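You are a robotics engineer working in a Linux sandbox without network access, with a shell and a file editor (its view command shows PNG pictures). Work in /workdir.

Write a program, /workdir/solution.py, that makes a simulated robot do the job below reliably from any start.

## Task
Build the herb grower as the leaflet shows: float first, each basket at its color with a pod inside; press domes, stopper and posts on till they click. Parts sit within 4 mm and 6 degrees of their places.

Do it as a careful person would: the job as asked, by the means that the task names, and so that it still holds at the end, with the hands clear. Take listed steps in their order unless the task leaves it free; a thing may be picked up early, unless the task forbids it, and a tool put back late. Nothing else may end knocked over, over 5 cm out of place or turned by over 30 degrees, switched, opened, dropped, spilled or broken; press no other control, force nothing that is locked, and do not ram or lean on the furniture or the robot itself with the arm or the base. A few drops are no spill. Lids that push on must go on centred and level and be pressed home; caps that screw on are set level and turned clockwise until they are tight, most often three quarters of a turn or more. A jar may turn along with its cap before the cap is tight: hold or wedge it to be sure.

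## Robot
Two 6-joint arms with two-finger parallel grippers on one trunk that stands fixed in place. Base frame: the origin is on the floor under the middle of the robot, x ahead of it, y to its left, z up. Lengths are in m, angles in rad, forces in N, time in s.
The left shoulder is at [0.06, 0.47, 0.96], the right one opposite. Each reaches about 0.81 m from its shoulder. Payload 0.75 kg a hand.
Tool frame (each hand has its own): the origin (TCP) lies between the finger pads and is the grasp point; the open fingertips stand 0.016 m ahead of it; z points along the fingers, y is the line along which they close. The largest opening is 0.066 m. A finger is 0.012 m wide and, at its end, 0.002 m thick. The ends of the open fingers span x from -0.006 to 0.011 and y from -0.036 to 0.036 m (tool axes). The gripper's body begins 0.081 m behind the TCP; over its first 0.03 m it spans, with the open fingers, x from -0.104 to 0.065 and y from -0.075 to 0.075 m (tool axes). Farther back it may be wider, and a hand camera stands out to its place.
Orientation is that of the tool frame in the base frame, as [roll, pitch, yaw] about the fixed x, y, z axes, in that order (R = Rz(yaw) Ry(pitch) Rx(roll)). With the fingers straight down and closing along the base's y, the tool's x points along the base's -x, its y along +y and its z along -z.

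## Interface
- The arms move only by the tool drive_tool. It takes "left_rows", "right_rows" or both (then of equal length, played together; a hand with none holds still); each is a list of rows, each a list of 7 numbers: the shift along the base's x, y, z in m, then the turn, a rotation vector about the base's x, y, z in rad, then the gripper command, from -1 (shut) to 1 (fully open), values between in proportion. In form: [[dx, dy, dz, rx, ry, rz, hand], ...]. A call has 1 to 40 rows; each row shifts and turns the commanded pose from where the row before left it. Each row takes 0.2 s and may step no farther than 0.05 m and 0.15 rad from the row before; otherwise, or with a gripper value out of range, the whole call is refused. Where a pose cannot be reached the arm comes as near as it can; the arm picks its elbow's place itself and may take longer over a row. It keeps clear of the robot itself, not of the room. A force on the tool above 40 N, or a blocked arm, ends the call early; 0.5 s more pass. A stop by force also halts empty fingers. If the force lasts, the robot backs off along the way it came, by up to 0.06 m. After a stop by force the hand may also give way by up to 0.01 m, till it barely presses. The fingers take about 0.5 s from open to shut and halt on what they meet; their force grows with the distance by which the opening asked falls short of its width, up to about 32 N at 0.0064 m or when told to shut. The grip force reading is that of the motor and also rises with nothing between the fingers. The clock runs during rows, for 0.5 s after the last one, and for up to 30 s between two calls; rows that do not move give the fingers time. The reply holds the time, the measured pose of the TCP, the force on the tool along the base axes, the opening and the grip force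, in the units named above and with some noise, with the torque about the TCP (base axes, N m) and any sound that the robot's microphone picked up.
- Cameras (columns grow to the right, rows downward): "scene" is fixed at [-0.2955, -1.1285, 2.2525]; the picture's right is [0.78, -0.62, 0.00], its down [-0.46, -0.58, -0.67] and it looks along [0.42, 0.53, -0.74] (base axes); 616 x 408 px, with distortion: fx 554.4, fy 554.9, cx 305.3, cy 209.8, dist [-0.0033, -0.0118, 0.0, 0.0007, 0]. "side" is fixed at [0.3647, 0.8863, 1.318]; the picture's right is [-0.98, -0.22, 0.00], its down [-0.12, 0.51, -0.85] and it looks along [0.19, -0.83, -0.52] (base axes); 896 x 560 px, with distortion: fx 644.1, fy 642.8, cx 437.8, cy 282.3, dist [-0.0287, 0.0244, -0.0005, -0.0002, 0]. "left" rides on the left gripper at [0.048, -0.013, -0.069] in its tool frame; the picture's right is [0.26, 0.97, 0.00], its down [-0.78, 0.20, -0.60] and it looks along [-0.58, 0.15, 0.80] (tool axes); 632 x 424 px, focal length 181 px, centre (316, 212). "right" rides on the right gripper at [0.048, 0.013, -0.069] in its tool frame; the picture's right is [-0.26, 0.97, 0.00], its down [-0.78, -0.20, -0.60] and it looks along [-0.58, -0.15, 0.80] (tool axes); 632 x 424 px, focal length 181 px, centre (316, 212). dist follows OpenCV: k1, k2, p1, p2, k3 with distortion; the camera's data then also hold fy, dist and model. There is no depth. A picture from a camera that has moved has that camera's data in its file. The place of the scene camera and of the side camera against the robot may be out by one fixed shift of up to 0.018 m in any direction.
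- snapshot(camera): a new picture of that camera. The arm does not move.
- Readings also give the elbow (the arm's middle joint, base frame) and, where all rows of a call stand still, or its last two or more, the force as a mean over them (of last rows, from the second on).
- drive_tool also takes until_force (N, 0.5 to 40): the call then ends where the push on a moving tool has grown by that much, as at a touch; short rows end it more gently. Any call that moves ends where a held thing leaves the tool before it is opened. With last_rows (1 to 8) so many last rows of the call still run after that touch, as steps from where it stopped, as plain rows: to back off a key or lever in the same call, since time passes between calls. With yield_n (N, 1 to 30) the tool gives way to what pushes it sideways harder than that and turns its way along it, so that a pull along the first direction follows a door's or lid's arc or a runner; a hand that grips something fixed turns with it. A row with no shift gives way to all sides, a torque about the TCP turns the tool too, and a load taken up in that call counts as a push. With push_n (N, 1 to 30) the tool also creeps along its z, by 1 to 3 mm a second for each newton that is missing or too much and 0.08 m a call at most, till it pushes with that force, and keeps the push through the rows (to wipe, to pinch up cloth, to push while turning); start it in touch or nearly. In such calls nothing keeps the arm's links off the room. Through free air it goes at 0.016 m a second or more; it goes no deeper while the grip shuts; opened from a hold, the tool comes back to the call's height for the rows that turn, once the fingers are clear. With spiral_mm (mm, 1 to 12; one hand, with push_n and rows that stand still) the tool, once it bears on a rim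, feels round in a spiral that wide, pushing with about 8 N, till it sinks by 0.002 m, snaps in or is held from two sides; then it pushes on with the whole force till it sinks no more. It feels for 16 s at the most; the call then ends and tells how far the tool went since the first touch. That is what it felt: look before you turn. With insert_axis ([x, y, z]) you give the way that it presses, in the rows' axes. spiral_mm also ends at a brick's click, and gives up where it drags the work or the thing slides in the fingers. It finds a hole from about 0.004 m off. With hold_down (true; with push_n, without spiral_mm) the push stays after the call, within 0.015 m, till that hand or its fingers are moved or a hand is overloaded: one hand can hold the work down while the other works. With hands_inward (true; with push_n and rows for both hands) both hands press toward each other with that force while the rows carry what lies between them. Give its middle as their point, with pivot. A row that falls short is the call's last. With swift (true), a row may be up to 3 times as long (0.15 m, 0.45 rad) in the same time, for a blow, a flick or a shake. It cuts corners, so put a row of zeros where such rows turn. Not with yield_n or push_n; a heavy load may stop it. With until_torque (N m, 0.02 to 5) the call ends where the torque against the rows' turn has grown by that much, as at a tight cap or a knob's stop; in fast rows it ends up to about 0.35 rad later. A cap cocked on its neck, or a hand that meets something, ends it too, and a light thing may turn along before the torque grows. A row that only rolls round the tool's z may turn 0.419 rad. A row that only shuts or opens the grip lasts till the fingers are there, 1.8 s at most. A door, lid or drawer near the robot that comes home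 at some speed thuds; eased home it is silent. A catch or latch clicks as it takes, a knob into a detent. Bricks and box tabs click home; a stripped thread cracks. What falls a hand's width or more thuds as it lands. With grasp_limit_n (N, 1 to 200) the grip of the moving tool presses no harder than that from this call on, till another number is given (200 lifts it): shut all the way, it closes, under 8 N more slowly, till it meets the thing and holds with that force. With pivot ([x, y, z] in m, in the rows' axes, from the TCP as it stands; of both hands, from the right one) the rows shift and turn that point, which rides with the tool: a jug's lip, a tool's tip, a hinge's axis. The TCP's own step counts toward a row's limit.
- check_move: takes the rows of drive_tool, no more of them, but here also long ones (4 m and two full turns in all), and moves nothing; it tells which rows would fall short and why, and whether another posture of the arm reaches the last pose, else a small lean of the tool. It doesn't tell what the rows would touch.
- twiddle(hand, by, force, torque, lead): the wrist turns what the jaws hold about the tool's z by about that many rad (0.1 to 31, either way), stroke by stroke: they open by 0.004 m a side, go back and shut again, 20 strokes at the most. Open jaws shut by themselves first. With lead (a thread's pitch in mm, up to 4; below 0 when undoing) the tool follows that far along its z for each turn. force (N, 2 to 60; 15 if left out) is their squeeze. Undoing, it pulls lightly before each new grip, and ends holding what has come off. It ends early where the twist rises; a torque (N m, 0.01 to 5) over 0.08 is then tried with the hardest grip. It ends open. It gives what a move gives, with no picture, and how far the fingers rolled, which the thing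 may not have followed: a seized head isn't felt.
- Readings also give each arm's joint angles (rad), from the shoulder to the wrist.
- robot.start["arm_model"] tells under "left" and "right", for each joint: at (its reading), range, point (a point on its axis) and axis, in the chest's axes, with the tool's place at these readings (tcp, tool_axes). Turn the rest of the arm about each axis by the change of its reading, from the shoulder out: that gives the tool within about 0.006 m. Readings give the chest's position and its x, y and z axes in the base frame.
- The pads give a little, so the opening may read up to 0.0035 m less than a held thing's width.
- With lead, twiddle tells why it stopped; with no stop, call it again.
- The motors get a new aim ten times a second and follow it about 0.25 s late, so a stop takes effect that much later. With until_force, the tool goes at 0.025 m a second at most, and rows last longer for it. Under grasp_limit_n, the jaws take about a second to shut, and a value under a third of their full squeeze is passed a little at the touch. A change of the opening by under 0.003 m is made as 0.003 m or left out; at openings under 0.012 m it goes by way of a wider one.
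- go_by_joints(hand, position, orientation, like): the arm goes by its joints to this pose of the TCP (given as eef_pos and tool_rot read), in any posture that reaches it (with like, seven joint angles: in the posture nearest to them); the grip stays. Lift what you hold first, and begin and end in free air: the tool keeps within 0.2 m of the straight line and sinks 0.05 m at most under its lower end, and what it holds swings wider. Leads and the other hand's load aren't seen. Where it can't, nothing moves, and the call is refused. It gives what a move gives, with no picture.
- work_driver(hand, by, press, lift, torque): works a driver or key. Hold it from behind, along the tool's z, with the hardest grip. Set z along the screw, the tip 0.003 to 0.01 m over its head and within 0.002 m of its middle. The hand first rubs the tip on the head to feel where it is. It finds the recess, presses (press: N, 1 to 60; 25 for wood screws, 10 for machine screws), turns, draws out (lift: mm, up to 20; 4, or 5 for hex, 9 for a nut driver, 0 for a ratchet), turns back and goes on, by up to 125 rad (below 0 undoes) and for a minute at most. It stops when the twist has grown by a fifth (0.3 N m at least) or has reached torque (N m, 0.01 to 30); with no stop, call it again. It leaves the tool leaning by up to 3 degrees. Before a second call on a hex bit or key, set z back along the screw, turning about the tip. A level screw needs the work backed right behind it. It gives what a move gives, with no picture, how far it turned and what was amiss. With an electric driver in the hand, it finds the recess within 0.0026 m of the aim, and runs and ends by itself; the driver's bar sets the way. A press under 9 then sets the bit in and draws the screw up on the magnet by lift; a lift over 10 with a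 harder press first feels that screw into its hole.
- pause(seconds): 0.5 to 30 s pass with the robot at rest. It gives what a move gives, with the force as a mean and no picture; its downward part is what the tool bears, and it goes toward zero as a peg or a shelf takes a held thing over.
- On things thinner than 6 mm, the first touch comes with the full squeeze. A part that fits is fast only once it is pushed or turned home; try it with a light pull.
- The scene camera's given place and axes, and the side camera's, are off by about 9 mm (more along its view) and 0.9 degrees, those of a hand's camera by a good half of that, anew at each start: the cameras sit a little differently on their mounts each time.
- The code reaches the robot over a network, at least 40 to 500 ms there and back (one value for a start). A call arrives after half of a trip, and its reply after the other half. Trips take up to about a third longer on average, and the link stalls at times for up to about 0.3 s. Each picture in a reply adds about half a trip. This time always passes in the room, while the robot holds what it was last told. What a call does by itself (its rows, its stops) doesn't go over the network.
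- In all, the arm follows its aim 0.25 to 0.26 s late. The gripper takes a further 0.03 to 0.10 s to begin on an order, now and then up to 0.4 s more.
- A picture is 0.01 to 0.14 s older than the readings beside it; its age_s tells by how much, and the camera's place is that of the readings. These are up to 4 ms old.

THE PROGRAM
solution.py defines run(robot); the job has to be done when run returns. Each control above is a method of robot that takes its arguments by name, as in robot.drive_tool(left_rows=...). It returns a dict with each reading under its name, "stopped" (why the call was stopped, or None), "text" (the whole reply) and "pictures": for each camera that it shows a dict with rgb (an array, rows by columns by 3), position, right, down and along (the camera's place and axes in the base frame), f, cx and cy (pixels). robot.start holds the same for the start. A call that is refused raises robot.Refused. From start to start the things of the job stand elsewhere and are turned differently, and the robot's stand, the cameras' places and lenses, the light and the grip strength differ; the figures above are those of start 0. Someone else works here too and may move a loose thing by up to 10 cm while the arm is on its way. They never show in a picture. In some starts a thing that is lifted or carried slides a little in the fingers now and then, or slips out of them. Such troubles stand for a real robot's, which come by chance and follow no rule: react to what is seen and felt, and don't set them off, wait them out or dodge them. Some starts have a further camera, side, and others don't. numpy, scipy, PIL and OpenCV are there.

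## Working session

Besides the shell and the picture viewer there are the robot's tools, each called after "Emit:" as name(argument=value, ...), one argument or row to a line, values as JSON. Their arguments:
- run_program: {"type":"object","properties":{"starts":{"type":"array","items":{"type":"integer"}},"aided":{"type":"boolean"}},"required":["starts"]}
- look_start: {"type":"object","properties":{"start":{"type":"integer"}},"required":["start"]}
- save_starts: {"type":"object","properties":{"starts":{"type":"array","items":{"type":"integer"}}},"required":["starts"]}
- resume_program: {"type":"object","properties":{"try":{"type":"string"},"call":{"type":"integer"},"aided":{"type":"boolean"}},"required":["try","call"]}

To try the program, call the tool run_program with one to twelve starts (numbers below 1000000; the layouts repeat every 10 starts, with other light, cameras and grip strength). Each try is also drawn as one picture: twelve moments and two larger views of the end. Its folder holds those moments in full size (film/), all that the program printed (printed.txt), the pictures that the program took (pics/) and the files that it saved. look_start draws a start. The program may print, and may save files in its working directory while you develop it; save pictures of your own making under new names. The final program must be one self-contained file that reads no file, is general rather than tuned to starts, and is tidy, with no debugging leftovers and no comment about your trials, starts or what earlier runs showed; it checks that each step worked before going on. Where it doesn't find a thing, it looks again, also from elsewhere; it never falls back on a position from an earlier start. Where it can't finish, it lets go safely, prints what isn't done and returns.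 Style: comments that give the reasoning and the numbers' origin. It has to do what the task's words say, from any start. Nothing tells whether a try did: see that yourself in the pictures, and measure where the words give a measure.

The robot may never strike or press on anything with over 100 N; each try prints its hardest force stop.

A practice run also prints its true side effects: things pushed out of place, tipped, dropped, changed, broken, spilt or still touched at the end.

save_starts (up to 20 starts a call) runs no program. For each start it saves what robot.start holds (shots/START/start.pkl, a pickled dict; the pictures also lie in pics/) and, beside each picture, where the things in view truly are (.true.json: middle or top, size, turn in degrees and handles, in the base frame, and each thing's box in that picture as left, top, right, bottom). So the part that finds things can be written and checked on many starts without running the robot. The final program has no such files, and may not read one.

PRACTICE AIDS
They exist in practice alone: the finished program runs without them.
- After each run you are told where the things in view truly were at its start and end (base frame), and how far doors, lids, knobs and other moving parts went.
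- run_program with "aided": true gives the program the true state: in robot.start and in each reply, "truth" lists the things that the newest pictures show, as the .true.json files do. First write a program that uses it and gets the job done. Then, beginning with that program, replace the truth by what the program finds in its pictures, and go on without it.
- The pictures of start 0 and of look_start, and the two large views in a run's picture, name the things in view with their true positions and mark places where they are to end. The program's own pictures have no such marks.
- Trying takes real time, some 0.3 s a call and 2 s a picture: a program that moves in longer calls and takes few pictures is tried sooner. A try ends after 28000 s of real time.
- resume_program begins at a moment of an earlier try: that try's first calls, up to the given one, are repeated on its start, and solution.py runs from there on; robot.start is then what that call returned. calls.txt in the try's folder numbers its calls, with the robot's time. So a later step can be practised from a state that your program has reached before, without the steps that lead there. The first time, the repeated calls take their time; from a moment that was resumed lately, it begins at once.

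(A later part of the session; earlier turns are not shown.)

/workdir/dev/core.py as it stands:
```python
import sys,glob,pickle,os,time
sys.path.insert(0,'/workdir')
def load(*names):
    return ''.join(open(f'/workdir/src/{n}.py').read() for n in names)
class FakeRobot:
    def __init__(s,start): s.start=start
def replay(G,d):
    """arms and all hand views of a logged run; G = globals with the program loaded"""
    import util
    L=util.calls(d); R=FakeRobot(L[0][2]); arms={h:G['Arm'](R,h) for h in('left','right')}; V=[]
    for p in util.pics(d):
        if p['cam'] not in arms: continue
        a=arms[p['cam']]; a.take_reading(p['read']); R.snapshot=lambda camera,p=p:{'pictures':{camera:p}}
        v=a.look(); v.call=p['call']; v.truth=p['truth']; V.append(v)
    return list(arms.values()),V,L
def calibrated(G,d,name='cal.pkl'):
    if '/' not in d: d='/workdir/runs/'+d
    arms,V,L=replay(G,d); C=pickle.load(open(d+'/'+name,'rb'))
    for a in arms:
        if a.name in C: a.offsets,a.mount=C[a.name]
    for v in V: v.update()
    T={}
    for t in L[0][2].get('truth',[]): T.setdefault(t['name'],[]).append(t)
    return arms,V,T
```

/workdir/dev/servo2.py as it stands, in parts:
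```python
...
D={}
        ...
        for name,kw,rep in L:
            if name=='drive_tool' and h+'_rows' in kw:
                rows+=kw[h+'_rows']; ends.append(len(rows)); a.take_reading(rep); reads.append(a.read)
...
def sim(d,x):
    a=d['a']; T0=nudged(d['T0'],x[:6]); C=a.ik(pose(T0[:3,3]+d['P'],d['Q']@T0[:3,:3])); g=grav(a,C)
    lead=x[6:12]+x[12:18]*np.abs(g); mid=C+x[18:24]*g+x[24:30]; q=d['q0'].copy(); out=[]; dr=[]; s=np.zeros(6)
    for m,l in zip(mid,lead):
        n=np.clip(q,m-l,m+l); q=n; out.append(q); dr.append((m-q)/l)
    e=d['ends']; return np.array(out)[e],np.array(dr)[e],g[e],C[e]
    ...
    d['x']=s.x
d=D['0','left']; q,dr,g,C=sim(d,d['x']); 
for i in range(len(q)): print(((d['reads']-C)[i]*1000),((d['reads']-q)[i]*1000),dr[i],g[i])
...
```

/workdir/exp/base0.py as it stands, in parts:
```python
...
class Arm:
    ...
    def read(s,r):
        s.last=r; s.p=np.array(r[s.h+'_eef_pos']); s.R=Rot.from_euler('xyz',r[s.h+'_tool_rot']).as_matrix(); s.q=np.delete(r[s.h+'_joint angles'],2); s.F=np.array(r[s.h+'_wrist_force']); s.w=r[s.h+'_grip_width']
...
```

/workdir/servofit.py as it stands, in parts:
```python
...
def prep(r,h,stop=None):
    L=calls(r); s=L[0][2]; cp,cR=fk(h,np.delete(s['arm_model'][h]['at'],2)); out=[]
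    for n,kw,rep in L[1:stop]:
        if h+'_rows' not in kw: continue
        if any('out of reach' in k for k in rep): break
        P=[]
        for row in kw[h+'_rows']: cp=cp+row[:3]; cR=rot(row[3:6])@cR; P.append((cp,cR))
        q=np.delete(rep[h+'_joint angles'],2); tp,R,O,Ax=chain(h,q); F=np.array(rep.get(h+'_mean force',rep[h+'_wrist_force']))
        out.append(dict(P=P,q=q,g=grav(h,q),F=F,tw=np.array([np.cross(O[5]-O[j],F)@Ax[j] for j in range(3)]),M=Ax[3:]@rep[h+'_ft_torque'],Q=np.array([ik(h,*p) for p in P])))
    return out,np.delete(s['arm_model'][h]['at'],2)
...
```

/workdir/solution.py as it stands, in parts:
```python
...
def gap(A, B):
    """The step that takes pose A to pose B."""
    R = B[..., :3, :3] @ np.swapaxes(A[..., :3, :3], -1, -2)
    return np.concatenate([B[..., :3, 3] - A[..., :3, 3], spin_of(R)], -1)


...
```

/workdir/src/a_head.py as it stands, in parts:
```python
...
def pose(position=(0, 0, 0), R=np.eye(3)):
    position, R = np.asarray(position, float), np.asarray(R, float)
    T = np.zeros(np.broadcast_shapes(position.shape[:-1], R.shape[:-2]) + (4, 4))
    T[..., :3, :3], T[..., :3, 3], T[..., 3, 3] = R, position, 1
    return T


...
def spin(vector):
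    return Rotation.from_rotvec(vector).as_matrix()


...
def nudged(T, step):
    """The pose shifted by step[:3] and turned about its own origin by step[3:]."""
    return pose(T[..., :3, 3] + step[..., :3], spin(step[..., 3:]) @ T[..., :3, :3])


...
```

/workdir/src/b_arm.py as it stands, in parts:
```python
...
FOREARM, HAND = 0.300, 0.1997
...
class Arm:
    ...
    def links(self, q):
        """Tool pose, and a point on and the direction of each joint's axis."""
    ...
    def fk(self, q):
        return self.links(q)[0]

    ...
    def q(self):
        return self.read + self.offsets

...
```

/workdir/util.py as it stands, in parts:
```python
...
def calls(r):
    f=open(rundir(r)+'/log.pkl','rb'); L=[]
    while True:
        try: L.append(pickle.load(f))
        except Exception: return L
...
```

```bash
cd /workdir/dev && cp dims_out.json dims.json && python dims.py 003_start0 005_start0 006_start0 006_start1 006_start8 | tail -17 | head -12 && cat > kin2.py <<'EOF'
from per import *
from scipy.optimize import least_squares
np.set_printoptions(precision=1)
Sc=pickle.load(open('dims_poses.pkl','rb')); arms,V,T=calibrated(globals(),'006_start0'); A={a.name:a for a in arms}
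def grav(a,q):
    T,O,Ax=a.links(q)
    ms=[(1,(O[...,1,:]+O[...,2,:])/2,0.8),(2,(O[...,2,:]+O[...,3,:])/2,0.8),(5,T[...,:3,3]-0.11*T[...,:3,2],0.9)]
    return np.stack([sum((np.cross(c-O[...,j,:],[0,0,-9.81*m])*Ax[...,j,:]).sum(-1) for k,c,m in ms if k>=j) for j in range(6)],-1)
size=dict(off=6,mount=6,base=3,tilt=2,len=2,sag=4,gain=6)
def model(a,reads,d):
    global UPPER_ARM,FOREARM
    U,F=UPPER_ARM,FOREARM; q=reads+d['off']+d['gain']*(reads-[0,.5,1,0,1.5,0]); q[:,1:5]+=d['sag']*grav(a,reads)[:,1:5]*.2
    UPPER_ARM=U*(1+d['len'][0]/.306); FOREARM=F+d['len'][1]; T=a.fk(q)@nudged(a.stated_mount,d['mount']); UPPER_ARM,FOREARM=U,F
    R=spin([*d['tilt'],0]); return pose(a.shoulder+d['base']+(T[:,:3,3]-a.shoulder)@R.T,R@T[:,:3,:3])
for runs in (['003_start0','005_start0','006_start0'],['006_start1'],['006_start8']):
  for h in A:
    W=[v for sc in Sc if sc['run'] in runs for v in sc['V'] if v[0]==h and v[3]>250]; reads=np.array([v[1] for v in W]); C=np.array([v[2] for v in W]); print(runs,h,len(W))
    for use in (['off','mount'],['off','mount','base'],['off','mount','len'],['off','mount','sag'],['off','mount','base','sag'],['off','mount','gain'],list(size))[:7 if len(runs)>1 else 4]:
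        def un(x):
            d={k:np.zeros(n) for k,n in size.items()}; i=0
            for k in use: d[k]=x[i:i+size[k]]; i+=size[k]
            return d
        w=np.array([1/.0005]*3+[1/.002]*3)
        s=least_squares(lambda x:np.r_[(gap(model(A[h],reads,un(x)),C)*w).ravel(),x/.03],np.zeros(sum(size[k] for k in use)),loss='soft_l1',x_scale=1e-3)
        e=gap(model(A[h],reads,un(s.x)),C)*1000; print('   ',round(s.cost),np.median(abs(e),0)*1.48,{k:(un(s.x)[k]*1000).round(1).tolist() for k in use[2:]})
EOF
python kin2.py
```

```text
1 003_start0 0.184; 1 005_start0 0.216; 1 006_start0 0.22; 1 006_start1 0.287; 1 006_start8 0.309; 
trough tl=259.7 tw=109.7 til=248.2 tiw=98.5 tc=10.9 rim=62.3 ear=140.9 eo=26.5 ei=10.1 et=36.0 sx=103.3 sy=22.1 tuo=36.0 tui=28.8 tut=36.9
deck dl=260.2 dw=110.3 dt=5.3 dsx=102.9 dsy=22.0 ds=10.5 fx=102.8 fy=-22.1 fd=23.1 h0=-100.1 hp=52.0 hy=8.0 hd=33.9 lw=45.5 lh=25.5 ly=-34.1
lamp ll=310.7 lb=40.5 lc=11.1 lt=13.6 lx=141.0 ld=9.6
basket b0=10.7 b1=15.3 bf=21.6 bz0=41.7 bz1=44.7 bc=17.4 bh=56.4 bi=14.3
pod p0=8.5 p1=12.4 ph=44.9 ps=6.0
dome dr=20.0 dz=12.5 dh=33.0
float fr=13.5 fz=18.3 fs=3.7 fh=81.3
stopper s0=11.6 sz=7.1 s1=14.8 sh=19.6 s2=14.7 sc=19.6
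post qr=7.4 qz=156.9 qp=4.4 qh=173.3
A al=329.2 aw=249.2 ac=13.9 ay=-91.9 arl=309.8 arw=52.1 art=54.0 ard=34.1 ary=-21.9 aro=32.3 ari=20.9 arh=21.7
B bl=329.2 bw=249.6 bsy=-105.2 bso=22.8 bst=25.9
['003_start0', '005_start0', '006_start0'] left 53
    168 [0.9 0.9 0.9 2.1 1.5 1.2] {}
    107 [0.3 0.5 0.4 1.7 1.2 0.8] {'base': [-3.1, -0.2, 0.1]}
    168 [0.9 0.9 0.9 2.1 1.5 1.2] {'len': [0.0, 0.0]}
    159 [0.9 0.8 0.5 2.  2.2 1. ] {'sag': [3.1, -7.1, 11.4, -8.4]}
    106 [0.3 0.6 0.4 1.8 1.2 0.8] {'base': [-3.0, -0.1, -0.2], 'sag': [0.1, -2.5, -0.9, -10.3]}
    143 [0.8 0.4 0.4 2.1 1.8 1.5] {'gain': [3.0, 4.4, 1.1, -0.2, 3.2, 1.0]}
    100 [0.3 0.5 0.4 1.8 1.1 0.9] {'base': [-3.4, 0.1, 0.4], 'tilt': [0.6, 1.8], 'len': [-0.0, -0.0], 'sag': [-3.4, 0.2, -0.8, 5.6], 'gain': [-1.5, 3.8, 1.1, 0.4, 2.7, -0.0]}
['003_start0', '005_start0', '006_start0'] right 46
    184 [0.8 1.3 0.9 2.2 1.4 1.5] {}
    59 [0.3 0.4 0.2 1.5 1.1 1.1] {'base': [-5.5, -0.6, -1.0]}
    184 [0.8 1.3 0.9 2.2 1.4 1.5] {'len': [0.0, 0.0]}
    169 [0.8 1.3 0.5 2.1 1.2 1.2] {'sag': [4.0, -13.8, 62.3, 41.1]}
    57 [0.3 0.4 0.2 1.3 1.  1.1] {'base': [-5.8, -0.7, -0.2], 'sag': [-1.8, 0.3, 9.8, 13.1]}
    149 [0.5 0.8 0.8 2.  1.4 1.7] {'gain': [6.8, 1.6, -3.2, -7.1, -3.3, 1.0]}
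    54 [0.3 0.4 0.2 1.2 1.2 1.2] {'base': [-5.9, -0.8, -0.2], 'tilt': [-1.8, 2.7], 'len': [0.0, -0.0], 'sag': [-6.3, 4.6, 0.2, 4.6], 'gain': [-0.9, 3.8, -0.3, -0.4, -0.8, 0.0]}
['006_start1'] left 17
    92 [0.3 1.1 0.8 6.2 1.7 1.6] {}
    86 [0.4 0.6 0.6 5.9 1.8 1.2] {'base': [-2.3, 0.4, -0.8]}
    92 [0.3 1.1 0.8 6.2 1.7 1.6] {'len': [0.0, 0.0]}
    90 [0.3 1.1 0.5 6.  1.3 1.6] {'sag': [-3.3, 2.3, 1.8, 13.4]}
['006_start1'] right 15
    72 [0.5 0.8 0.9 4.2 2.3 0.8] {}
    58 [0.4 0.9 0.4 3.7 1.9 0.9] {'base': [-4.8, 1.0, -2.3]}
    72 [0.5 0.8 0.9 4.2 2.3 0.8] {'len': [0.0, 0.0]}
    70 [0.5 0.8 0.7 3.  2.3 0.7] {'sag': [2.6, 2.8, -2.6, 12.9]}
['006_start8'] left 22
    86 [0.9 1.2 0.9 2.5 2.4 2.5] {}
    69 [0.4 0.7 0.9 2.4 2.5 2.6] {'base': [-1.2, -2.5, -1.2]}
    86 [0.9 1.2 0.9 2.5 2.4 2.5] {'len': [0.0, 0.0]}
    85 [0.9 1.2 0.9 2.4 1.7 2.4] {'sag': [1.0, 6.0, 5.0, -4.0]}
['006_start8'] right 15
    26 [0.4 0.4 0.3 1.3 0.7 0.7] {}
    13 [0.3 0.1 0.2 0.8 0.9 0.7] {'base': [-3.8, 1.1, -0.4]}
    26 [0.4 0.4 0.3 1.3 0.7 0.7] {'len': [0.0, 0.0]}
    24 [0.3 0.4 0.2 0.7 0.8 0.8] {'sag': [2.3, -4.0, -9.0, 20.6]}
```

```bash
cd /workdir/dev && python - <<'EOF'
s=open('kin2.py').read()
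s=s.replace("    global UPPER_ARM,FOREARM\n    U,F=UPPER_ARM,FOREARM;","    GG=a.links.__globals__; U,F=GG['UPPER_ARM'],GG['FOREARM'];")
s=s.replace("UPPER_ARM=U*(1+d['len'][0]/.306); FOREARM=F+d['len'][1];","GG['UPPER_ARM']=U*(1+d['len'][0]/.306); GG['FOREARM']=F+d['len'][1];").replace("UPPER_ARM,FOREARM=U,F","GG['UPPER_ARM'],GG['FOREARM']=U,F")
s=s.replace("['off','mount','sag'],['off','mount','base','sag'],['off','mount','gain']","['off','mount','base','len']").replace("(['off','mount'],","(").replace("[:7 if len(runs)>1 else 4]","[:4 if len(runs)>1 else 3]")
open('kin2.py','w').write(s)
EOF
python kin2.py; python - <<'EOF'
import pickle,numpy as np
for s in (0,1,8):
    S=pickle.load(open(f'/workdir/shots/{s}/start.pkl','rb')); print(s,S['chest position'],S['arm_model']['left']['point'][:4],S['arm_model']['right']['point'][:2],S['left_elbow'])
EOF
```

```text
['003_start0', '005_start0', '006_start0'] left 53
    107 [0.3 0.5 0.4 1.7 1.2 0.8] {'base': [-3.1, -0.2, 0.1]}
    156 [0.5 0.9 0.9 1.9 1.3 0.9] {'len': [-0.7, -1.2]}
    106 [0.3 0.5 0.4 1.6 1.2 0.7] {'base': [-3.0, -0.2, 0.3], 'len': [-0.3, 0.1]}
    100 [0.3 0.5 0.4 1.8 1.1 0.8] {'base': [-3.0, -0.1, 0.9], 'tilt': [0.5, 1.7], 'len': [-0.7, -0.2], 'sag': [-2.2, 2.2, -1.2, 9.6], 'gain': [-0.8, 4.4, 3.0, 0.3, 3.9, 0.1]}
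['003_start0', '005_start0', '006_start0'] right 46
    59 [0.3 0.4 0.2 1.5 1.1 1.1] {'base': [-5.5, -0.6, -1.0]}
    127 [0.5 1.1 0.7 1.9 1.1 1. ] {'len': [-2.3, -2.5]}
    58 [0.3 0.4 0.2 1.5 1.1 1.2] {'base': [-5.2, -0.4, -0.7], 'len': [-0.5, -0.2]}
    53 [0.3 0.4 0.2 1.2 1.1 1.1] {'base': [-5.2, -0.3, -0.2], 'tilt': [-1.7, 2.6], 'len': [-0.4, -0.8], 'sag': [-5.2, 2.5, 0.3, 15.4], 'gain': [0.4, 4.3, 1.6, -0.8, 0.9, -0.1]}
['006_start1'] left 17
    86 [0.4 0.6 0.6 5.9 1.8 1.2] {'base': [-2.3, 0.4, -0.8]}
    82 [0.6 0.8 0.6 5.9 1.7 1.6] {'len': [-1.7, -1.4]}
    79 [0.4 0.7 0.6 5.5 1.7 1.9] {'base': [-0.8, -0.8, 2.4], 'len': [-2.4, -1.2]}
['006_start1'] right 15
    58 [0.4 0.9 0.4 3.7 1.9 0.9] {'base': [-4.8, 1.0, -2.3]}
    72 [0.5 0.8 0.9 4.2 2.3 0.8] {'len': [-0.2, -0.0]}
    54 [0.2 0.8 0.3 3.3 1.8 0.7] {'base': [-5.8, 0.3, -4.0], 'len': [1.9, 2.5]}
['006_start8'] left 22
    69 [0.4 0.7 0.9 2.4 2.5 2.6] {'base': [-1.2, -2.5, -1.2]}
    85 [0.8 1.2 0.8 2.4 2.4 2.4] {'len': [-0.1, -0.9]}
    68 [0.4 0.7 0.8 2.4 2.5 2.6] {'base': [-1.0, -2.5, -1.0], 'len': [-0.1, -0.5]}
['006_start8'] right 15
    13 [0.3 0.1 0.2 0.8 0.9 0.7] {'base': [-3.8, 1.1, -0.4]}
    23 [0.5 0.3 0.4 1.4 0.7 1. ] {'len': [-0.8, -1.0]}
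    12 [0.2 0.2 0.2 0.8 0.9 0.7] {'base': [-3.6, 1.3, -0.2], 'len': [-0.2, -0.3]}
0 [0.0001, 0.0001, 0.96] [[0.06, 0.47, -0.048], [0.06, 0.47, 0.0], [0.06, 0.47, 0.0], [0.1519, 0.3512, 0.2664]] [[0.06, -0.47, -0.0481], [0.06, -0.47, 0.0]] [0.1519, 0.351, 1.226]
1 [-0.0, 0.0001, 0.9599] [[0.06, 0.47, -0.048], [0.06, 0.47, 0.0], [0.06, 0.47, 0.0], [0.1667, 0.3249, 0.2472]] [[0.06, -0.47, -0.0481], [0.06, -0.47, 0.0]] [0.1669, 0.325, 1.2069]
8 [0.0, 0.0, 0.9601] [[0.06, 0.47, -0.0481], [0.06, 0.47, 0.0], [0.06, 0.47, 0.0], [0.1216, 0.3961, 0.2903]] [[0.06, -0.47, -0.048], [0.06, -0.47, 0.0]] [0.1221, 0.3962, 1.25]
```

```bash
cd /workdir/dev && cat > servo3.py <<'EOF'
exec(open('servo2.py').read().split("d=D['0','left']; q,dr")[0].replace("print(","(lambda *a:0)("))
X=[];Y=[];G=[]
for (s,h),d in D.items():
    L=[c[2] for c in calls('/workdir/runs/006_start'+s) if c[0]=='drive_tool' and h+'_rows' in c[1]]
    a=d['a']; q,dr,g,C=sim(d,d['x']); T,O,A=a.links(d['reads']); F=np.array([r[h+'_wrist_force'] for r in L]); M=np.array([r[h+'_ft_torque'] for r in L])
    tau=(np.cross(T[:,None,:3,3]-O,F[:,None])*A).sum(-1)+(A*M[:,None]).sum(-1); X.append(d['reads']-C); Y.append(tau); G.append(g)
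X=np.vstack(X);Y=np.vstack(Y);G=np.vstack(G)
np.set_printoptions(precision=3)
for j in range(6):
    A=np.c_[X[:,j],G[:,j],np.ones(len(X))]; c=np.linalg.lstsq(A,Y[:,j],rcond=None)[0]; B=np.c_[Y[:,j],G[:,j],np.ones(len(X))]; c2=np.linalg.lstsq(B,X[:,j],rcond=None)[0]
    print(j,c,'inv',1/c2[0],'res',(A@c-Y[:,j]).std(),'tau std',Y[:,j].std(),'median |tau|',np.median(abs(Y[:,j])))
EOF
python servo3.py
```

```text
0 [28.41   0.     0.006] inv 667.0187840508845 res 0.4278996287985144 tau std 0.4373140867292602 median |tau| 0.27499999999999974
1 [46.813  0.087 -0.935] inv 316.8153171813422 res 1.550321008866134 tau std 1.7037526546290176 median |tau| 1.0507239573421359
2 [321.187  -0.494  -0.542] inv 532.472283293014 res 2.040840918957666 tau std 3.254082831544965 median |tau| 3.0603079158757085
3 [ 9.905  0.062 -0.004] inv 216.6027917864937 res 0.1498057949380832 tau std 0.1548459993692559 median |tau| 0.09853837293722387
4 [-38.997  -1.369   0.065] inv -6102.437206294437 res 2.2973832396622114 tau std 2.318359786090383 median |tau| 2.0591750747910242
5 [ 0.485 -0.     0.005] inv 176.54450675387744 res 0.0442558861188574 tau std 0.04431682964464171 median |tau| 0.03135145599731851
```

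```bash
cd /workdir; ls src dev
```

```text
dev:
cal1.py
core.py
dims.json
dims.py
dims_out.json
dims_poses.pkl
f1.py
kin2.py
mkset.py
per.py
r1.py
r2.py
r3.py
r4.py
r5.py
rect.py
servo2.py
servo3.py

src:
a_head.py
b_arm.py
c_parts.py
c_shape.py
c_view.py
d_calib.py
dev_log.py
e_fit.py
```

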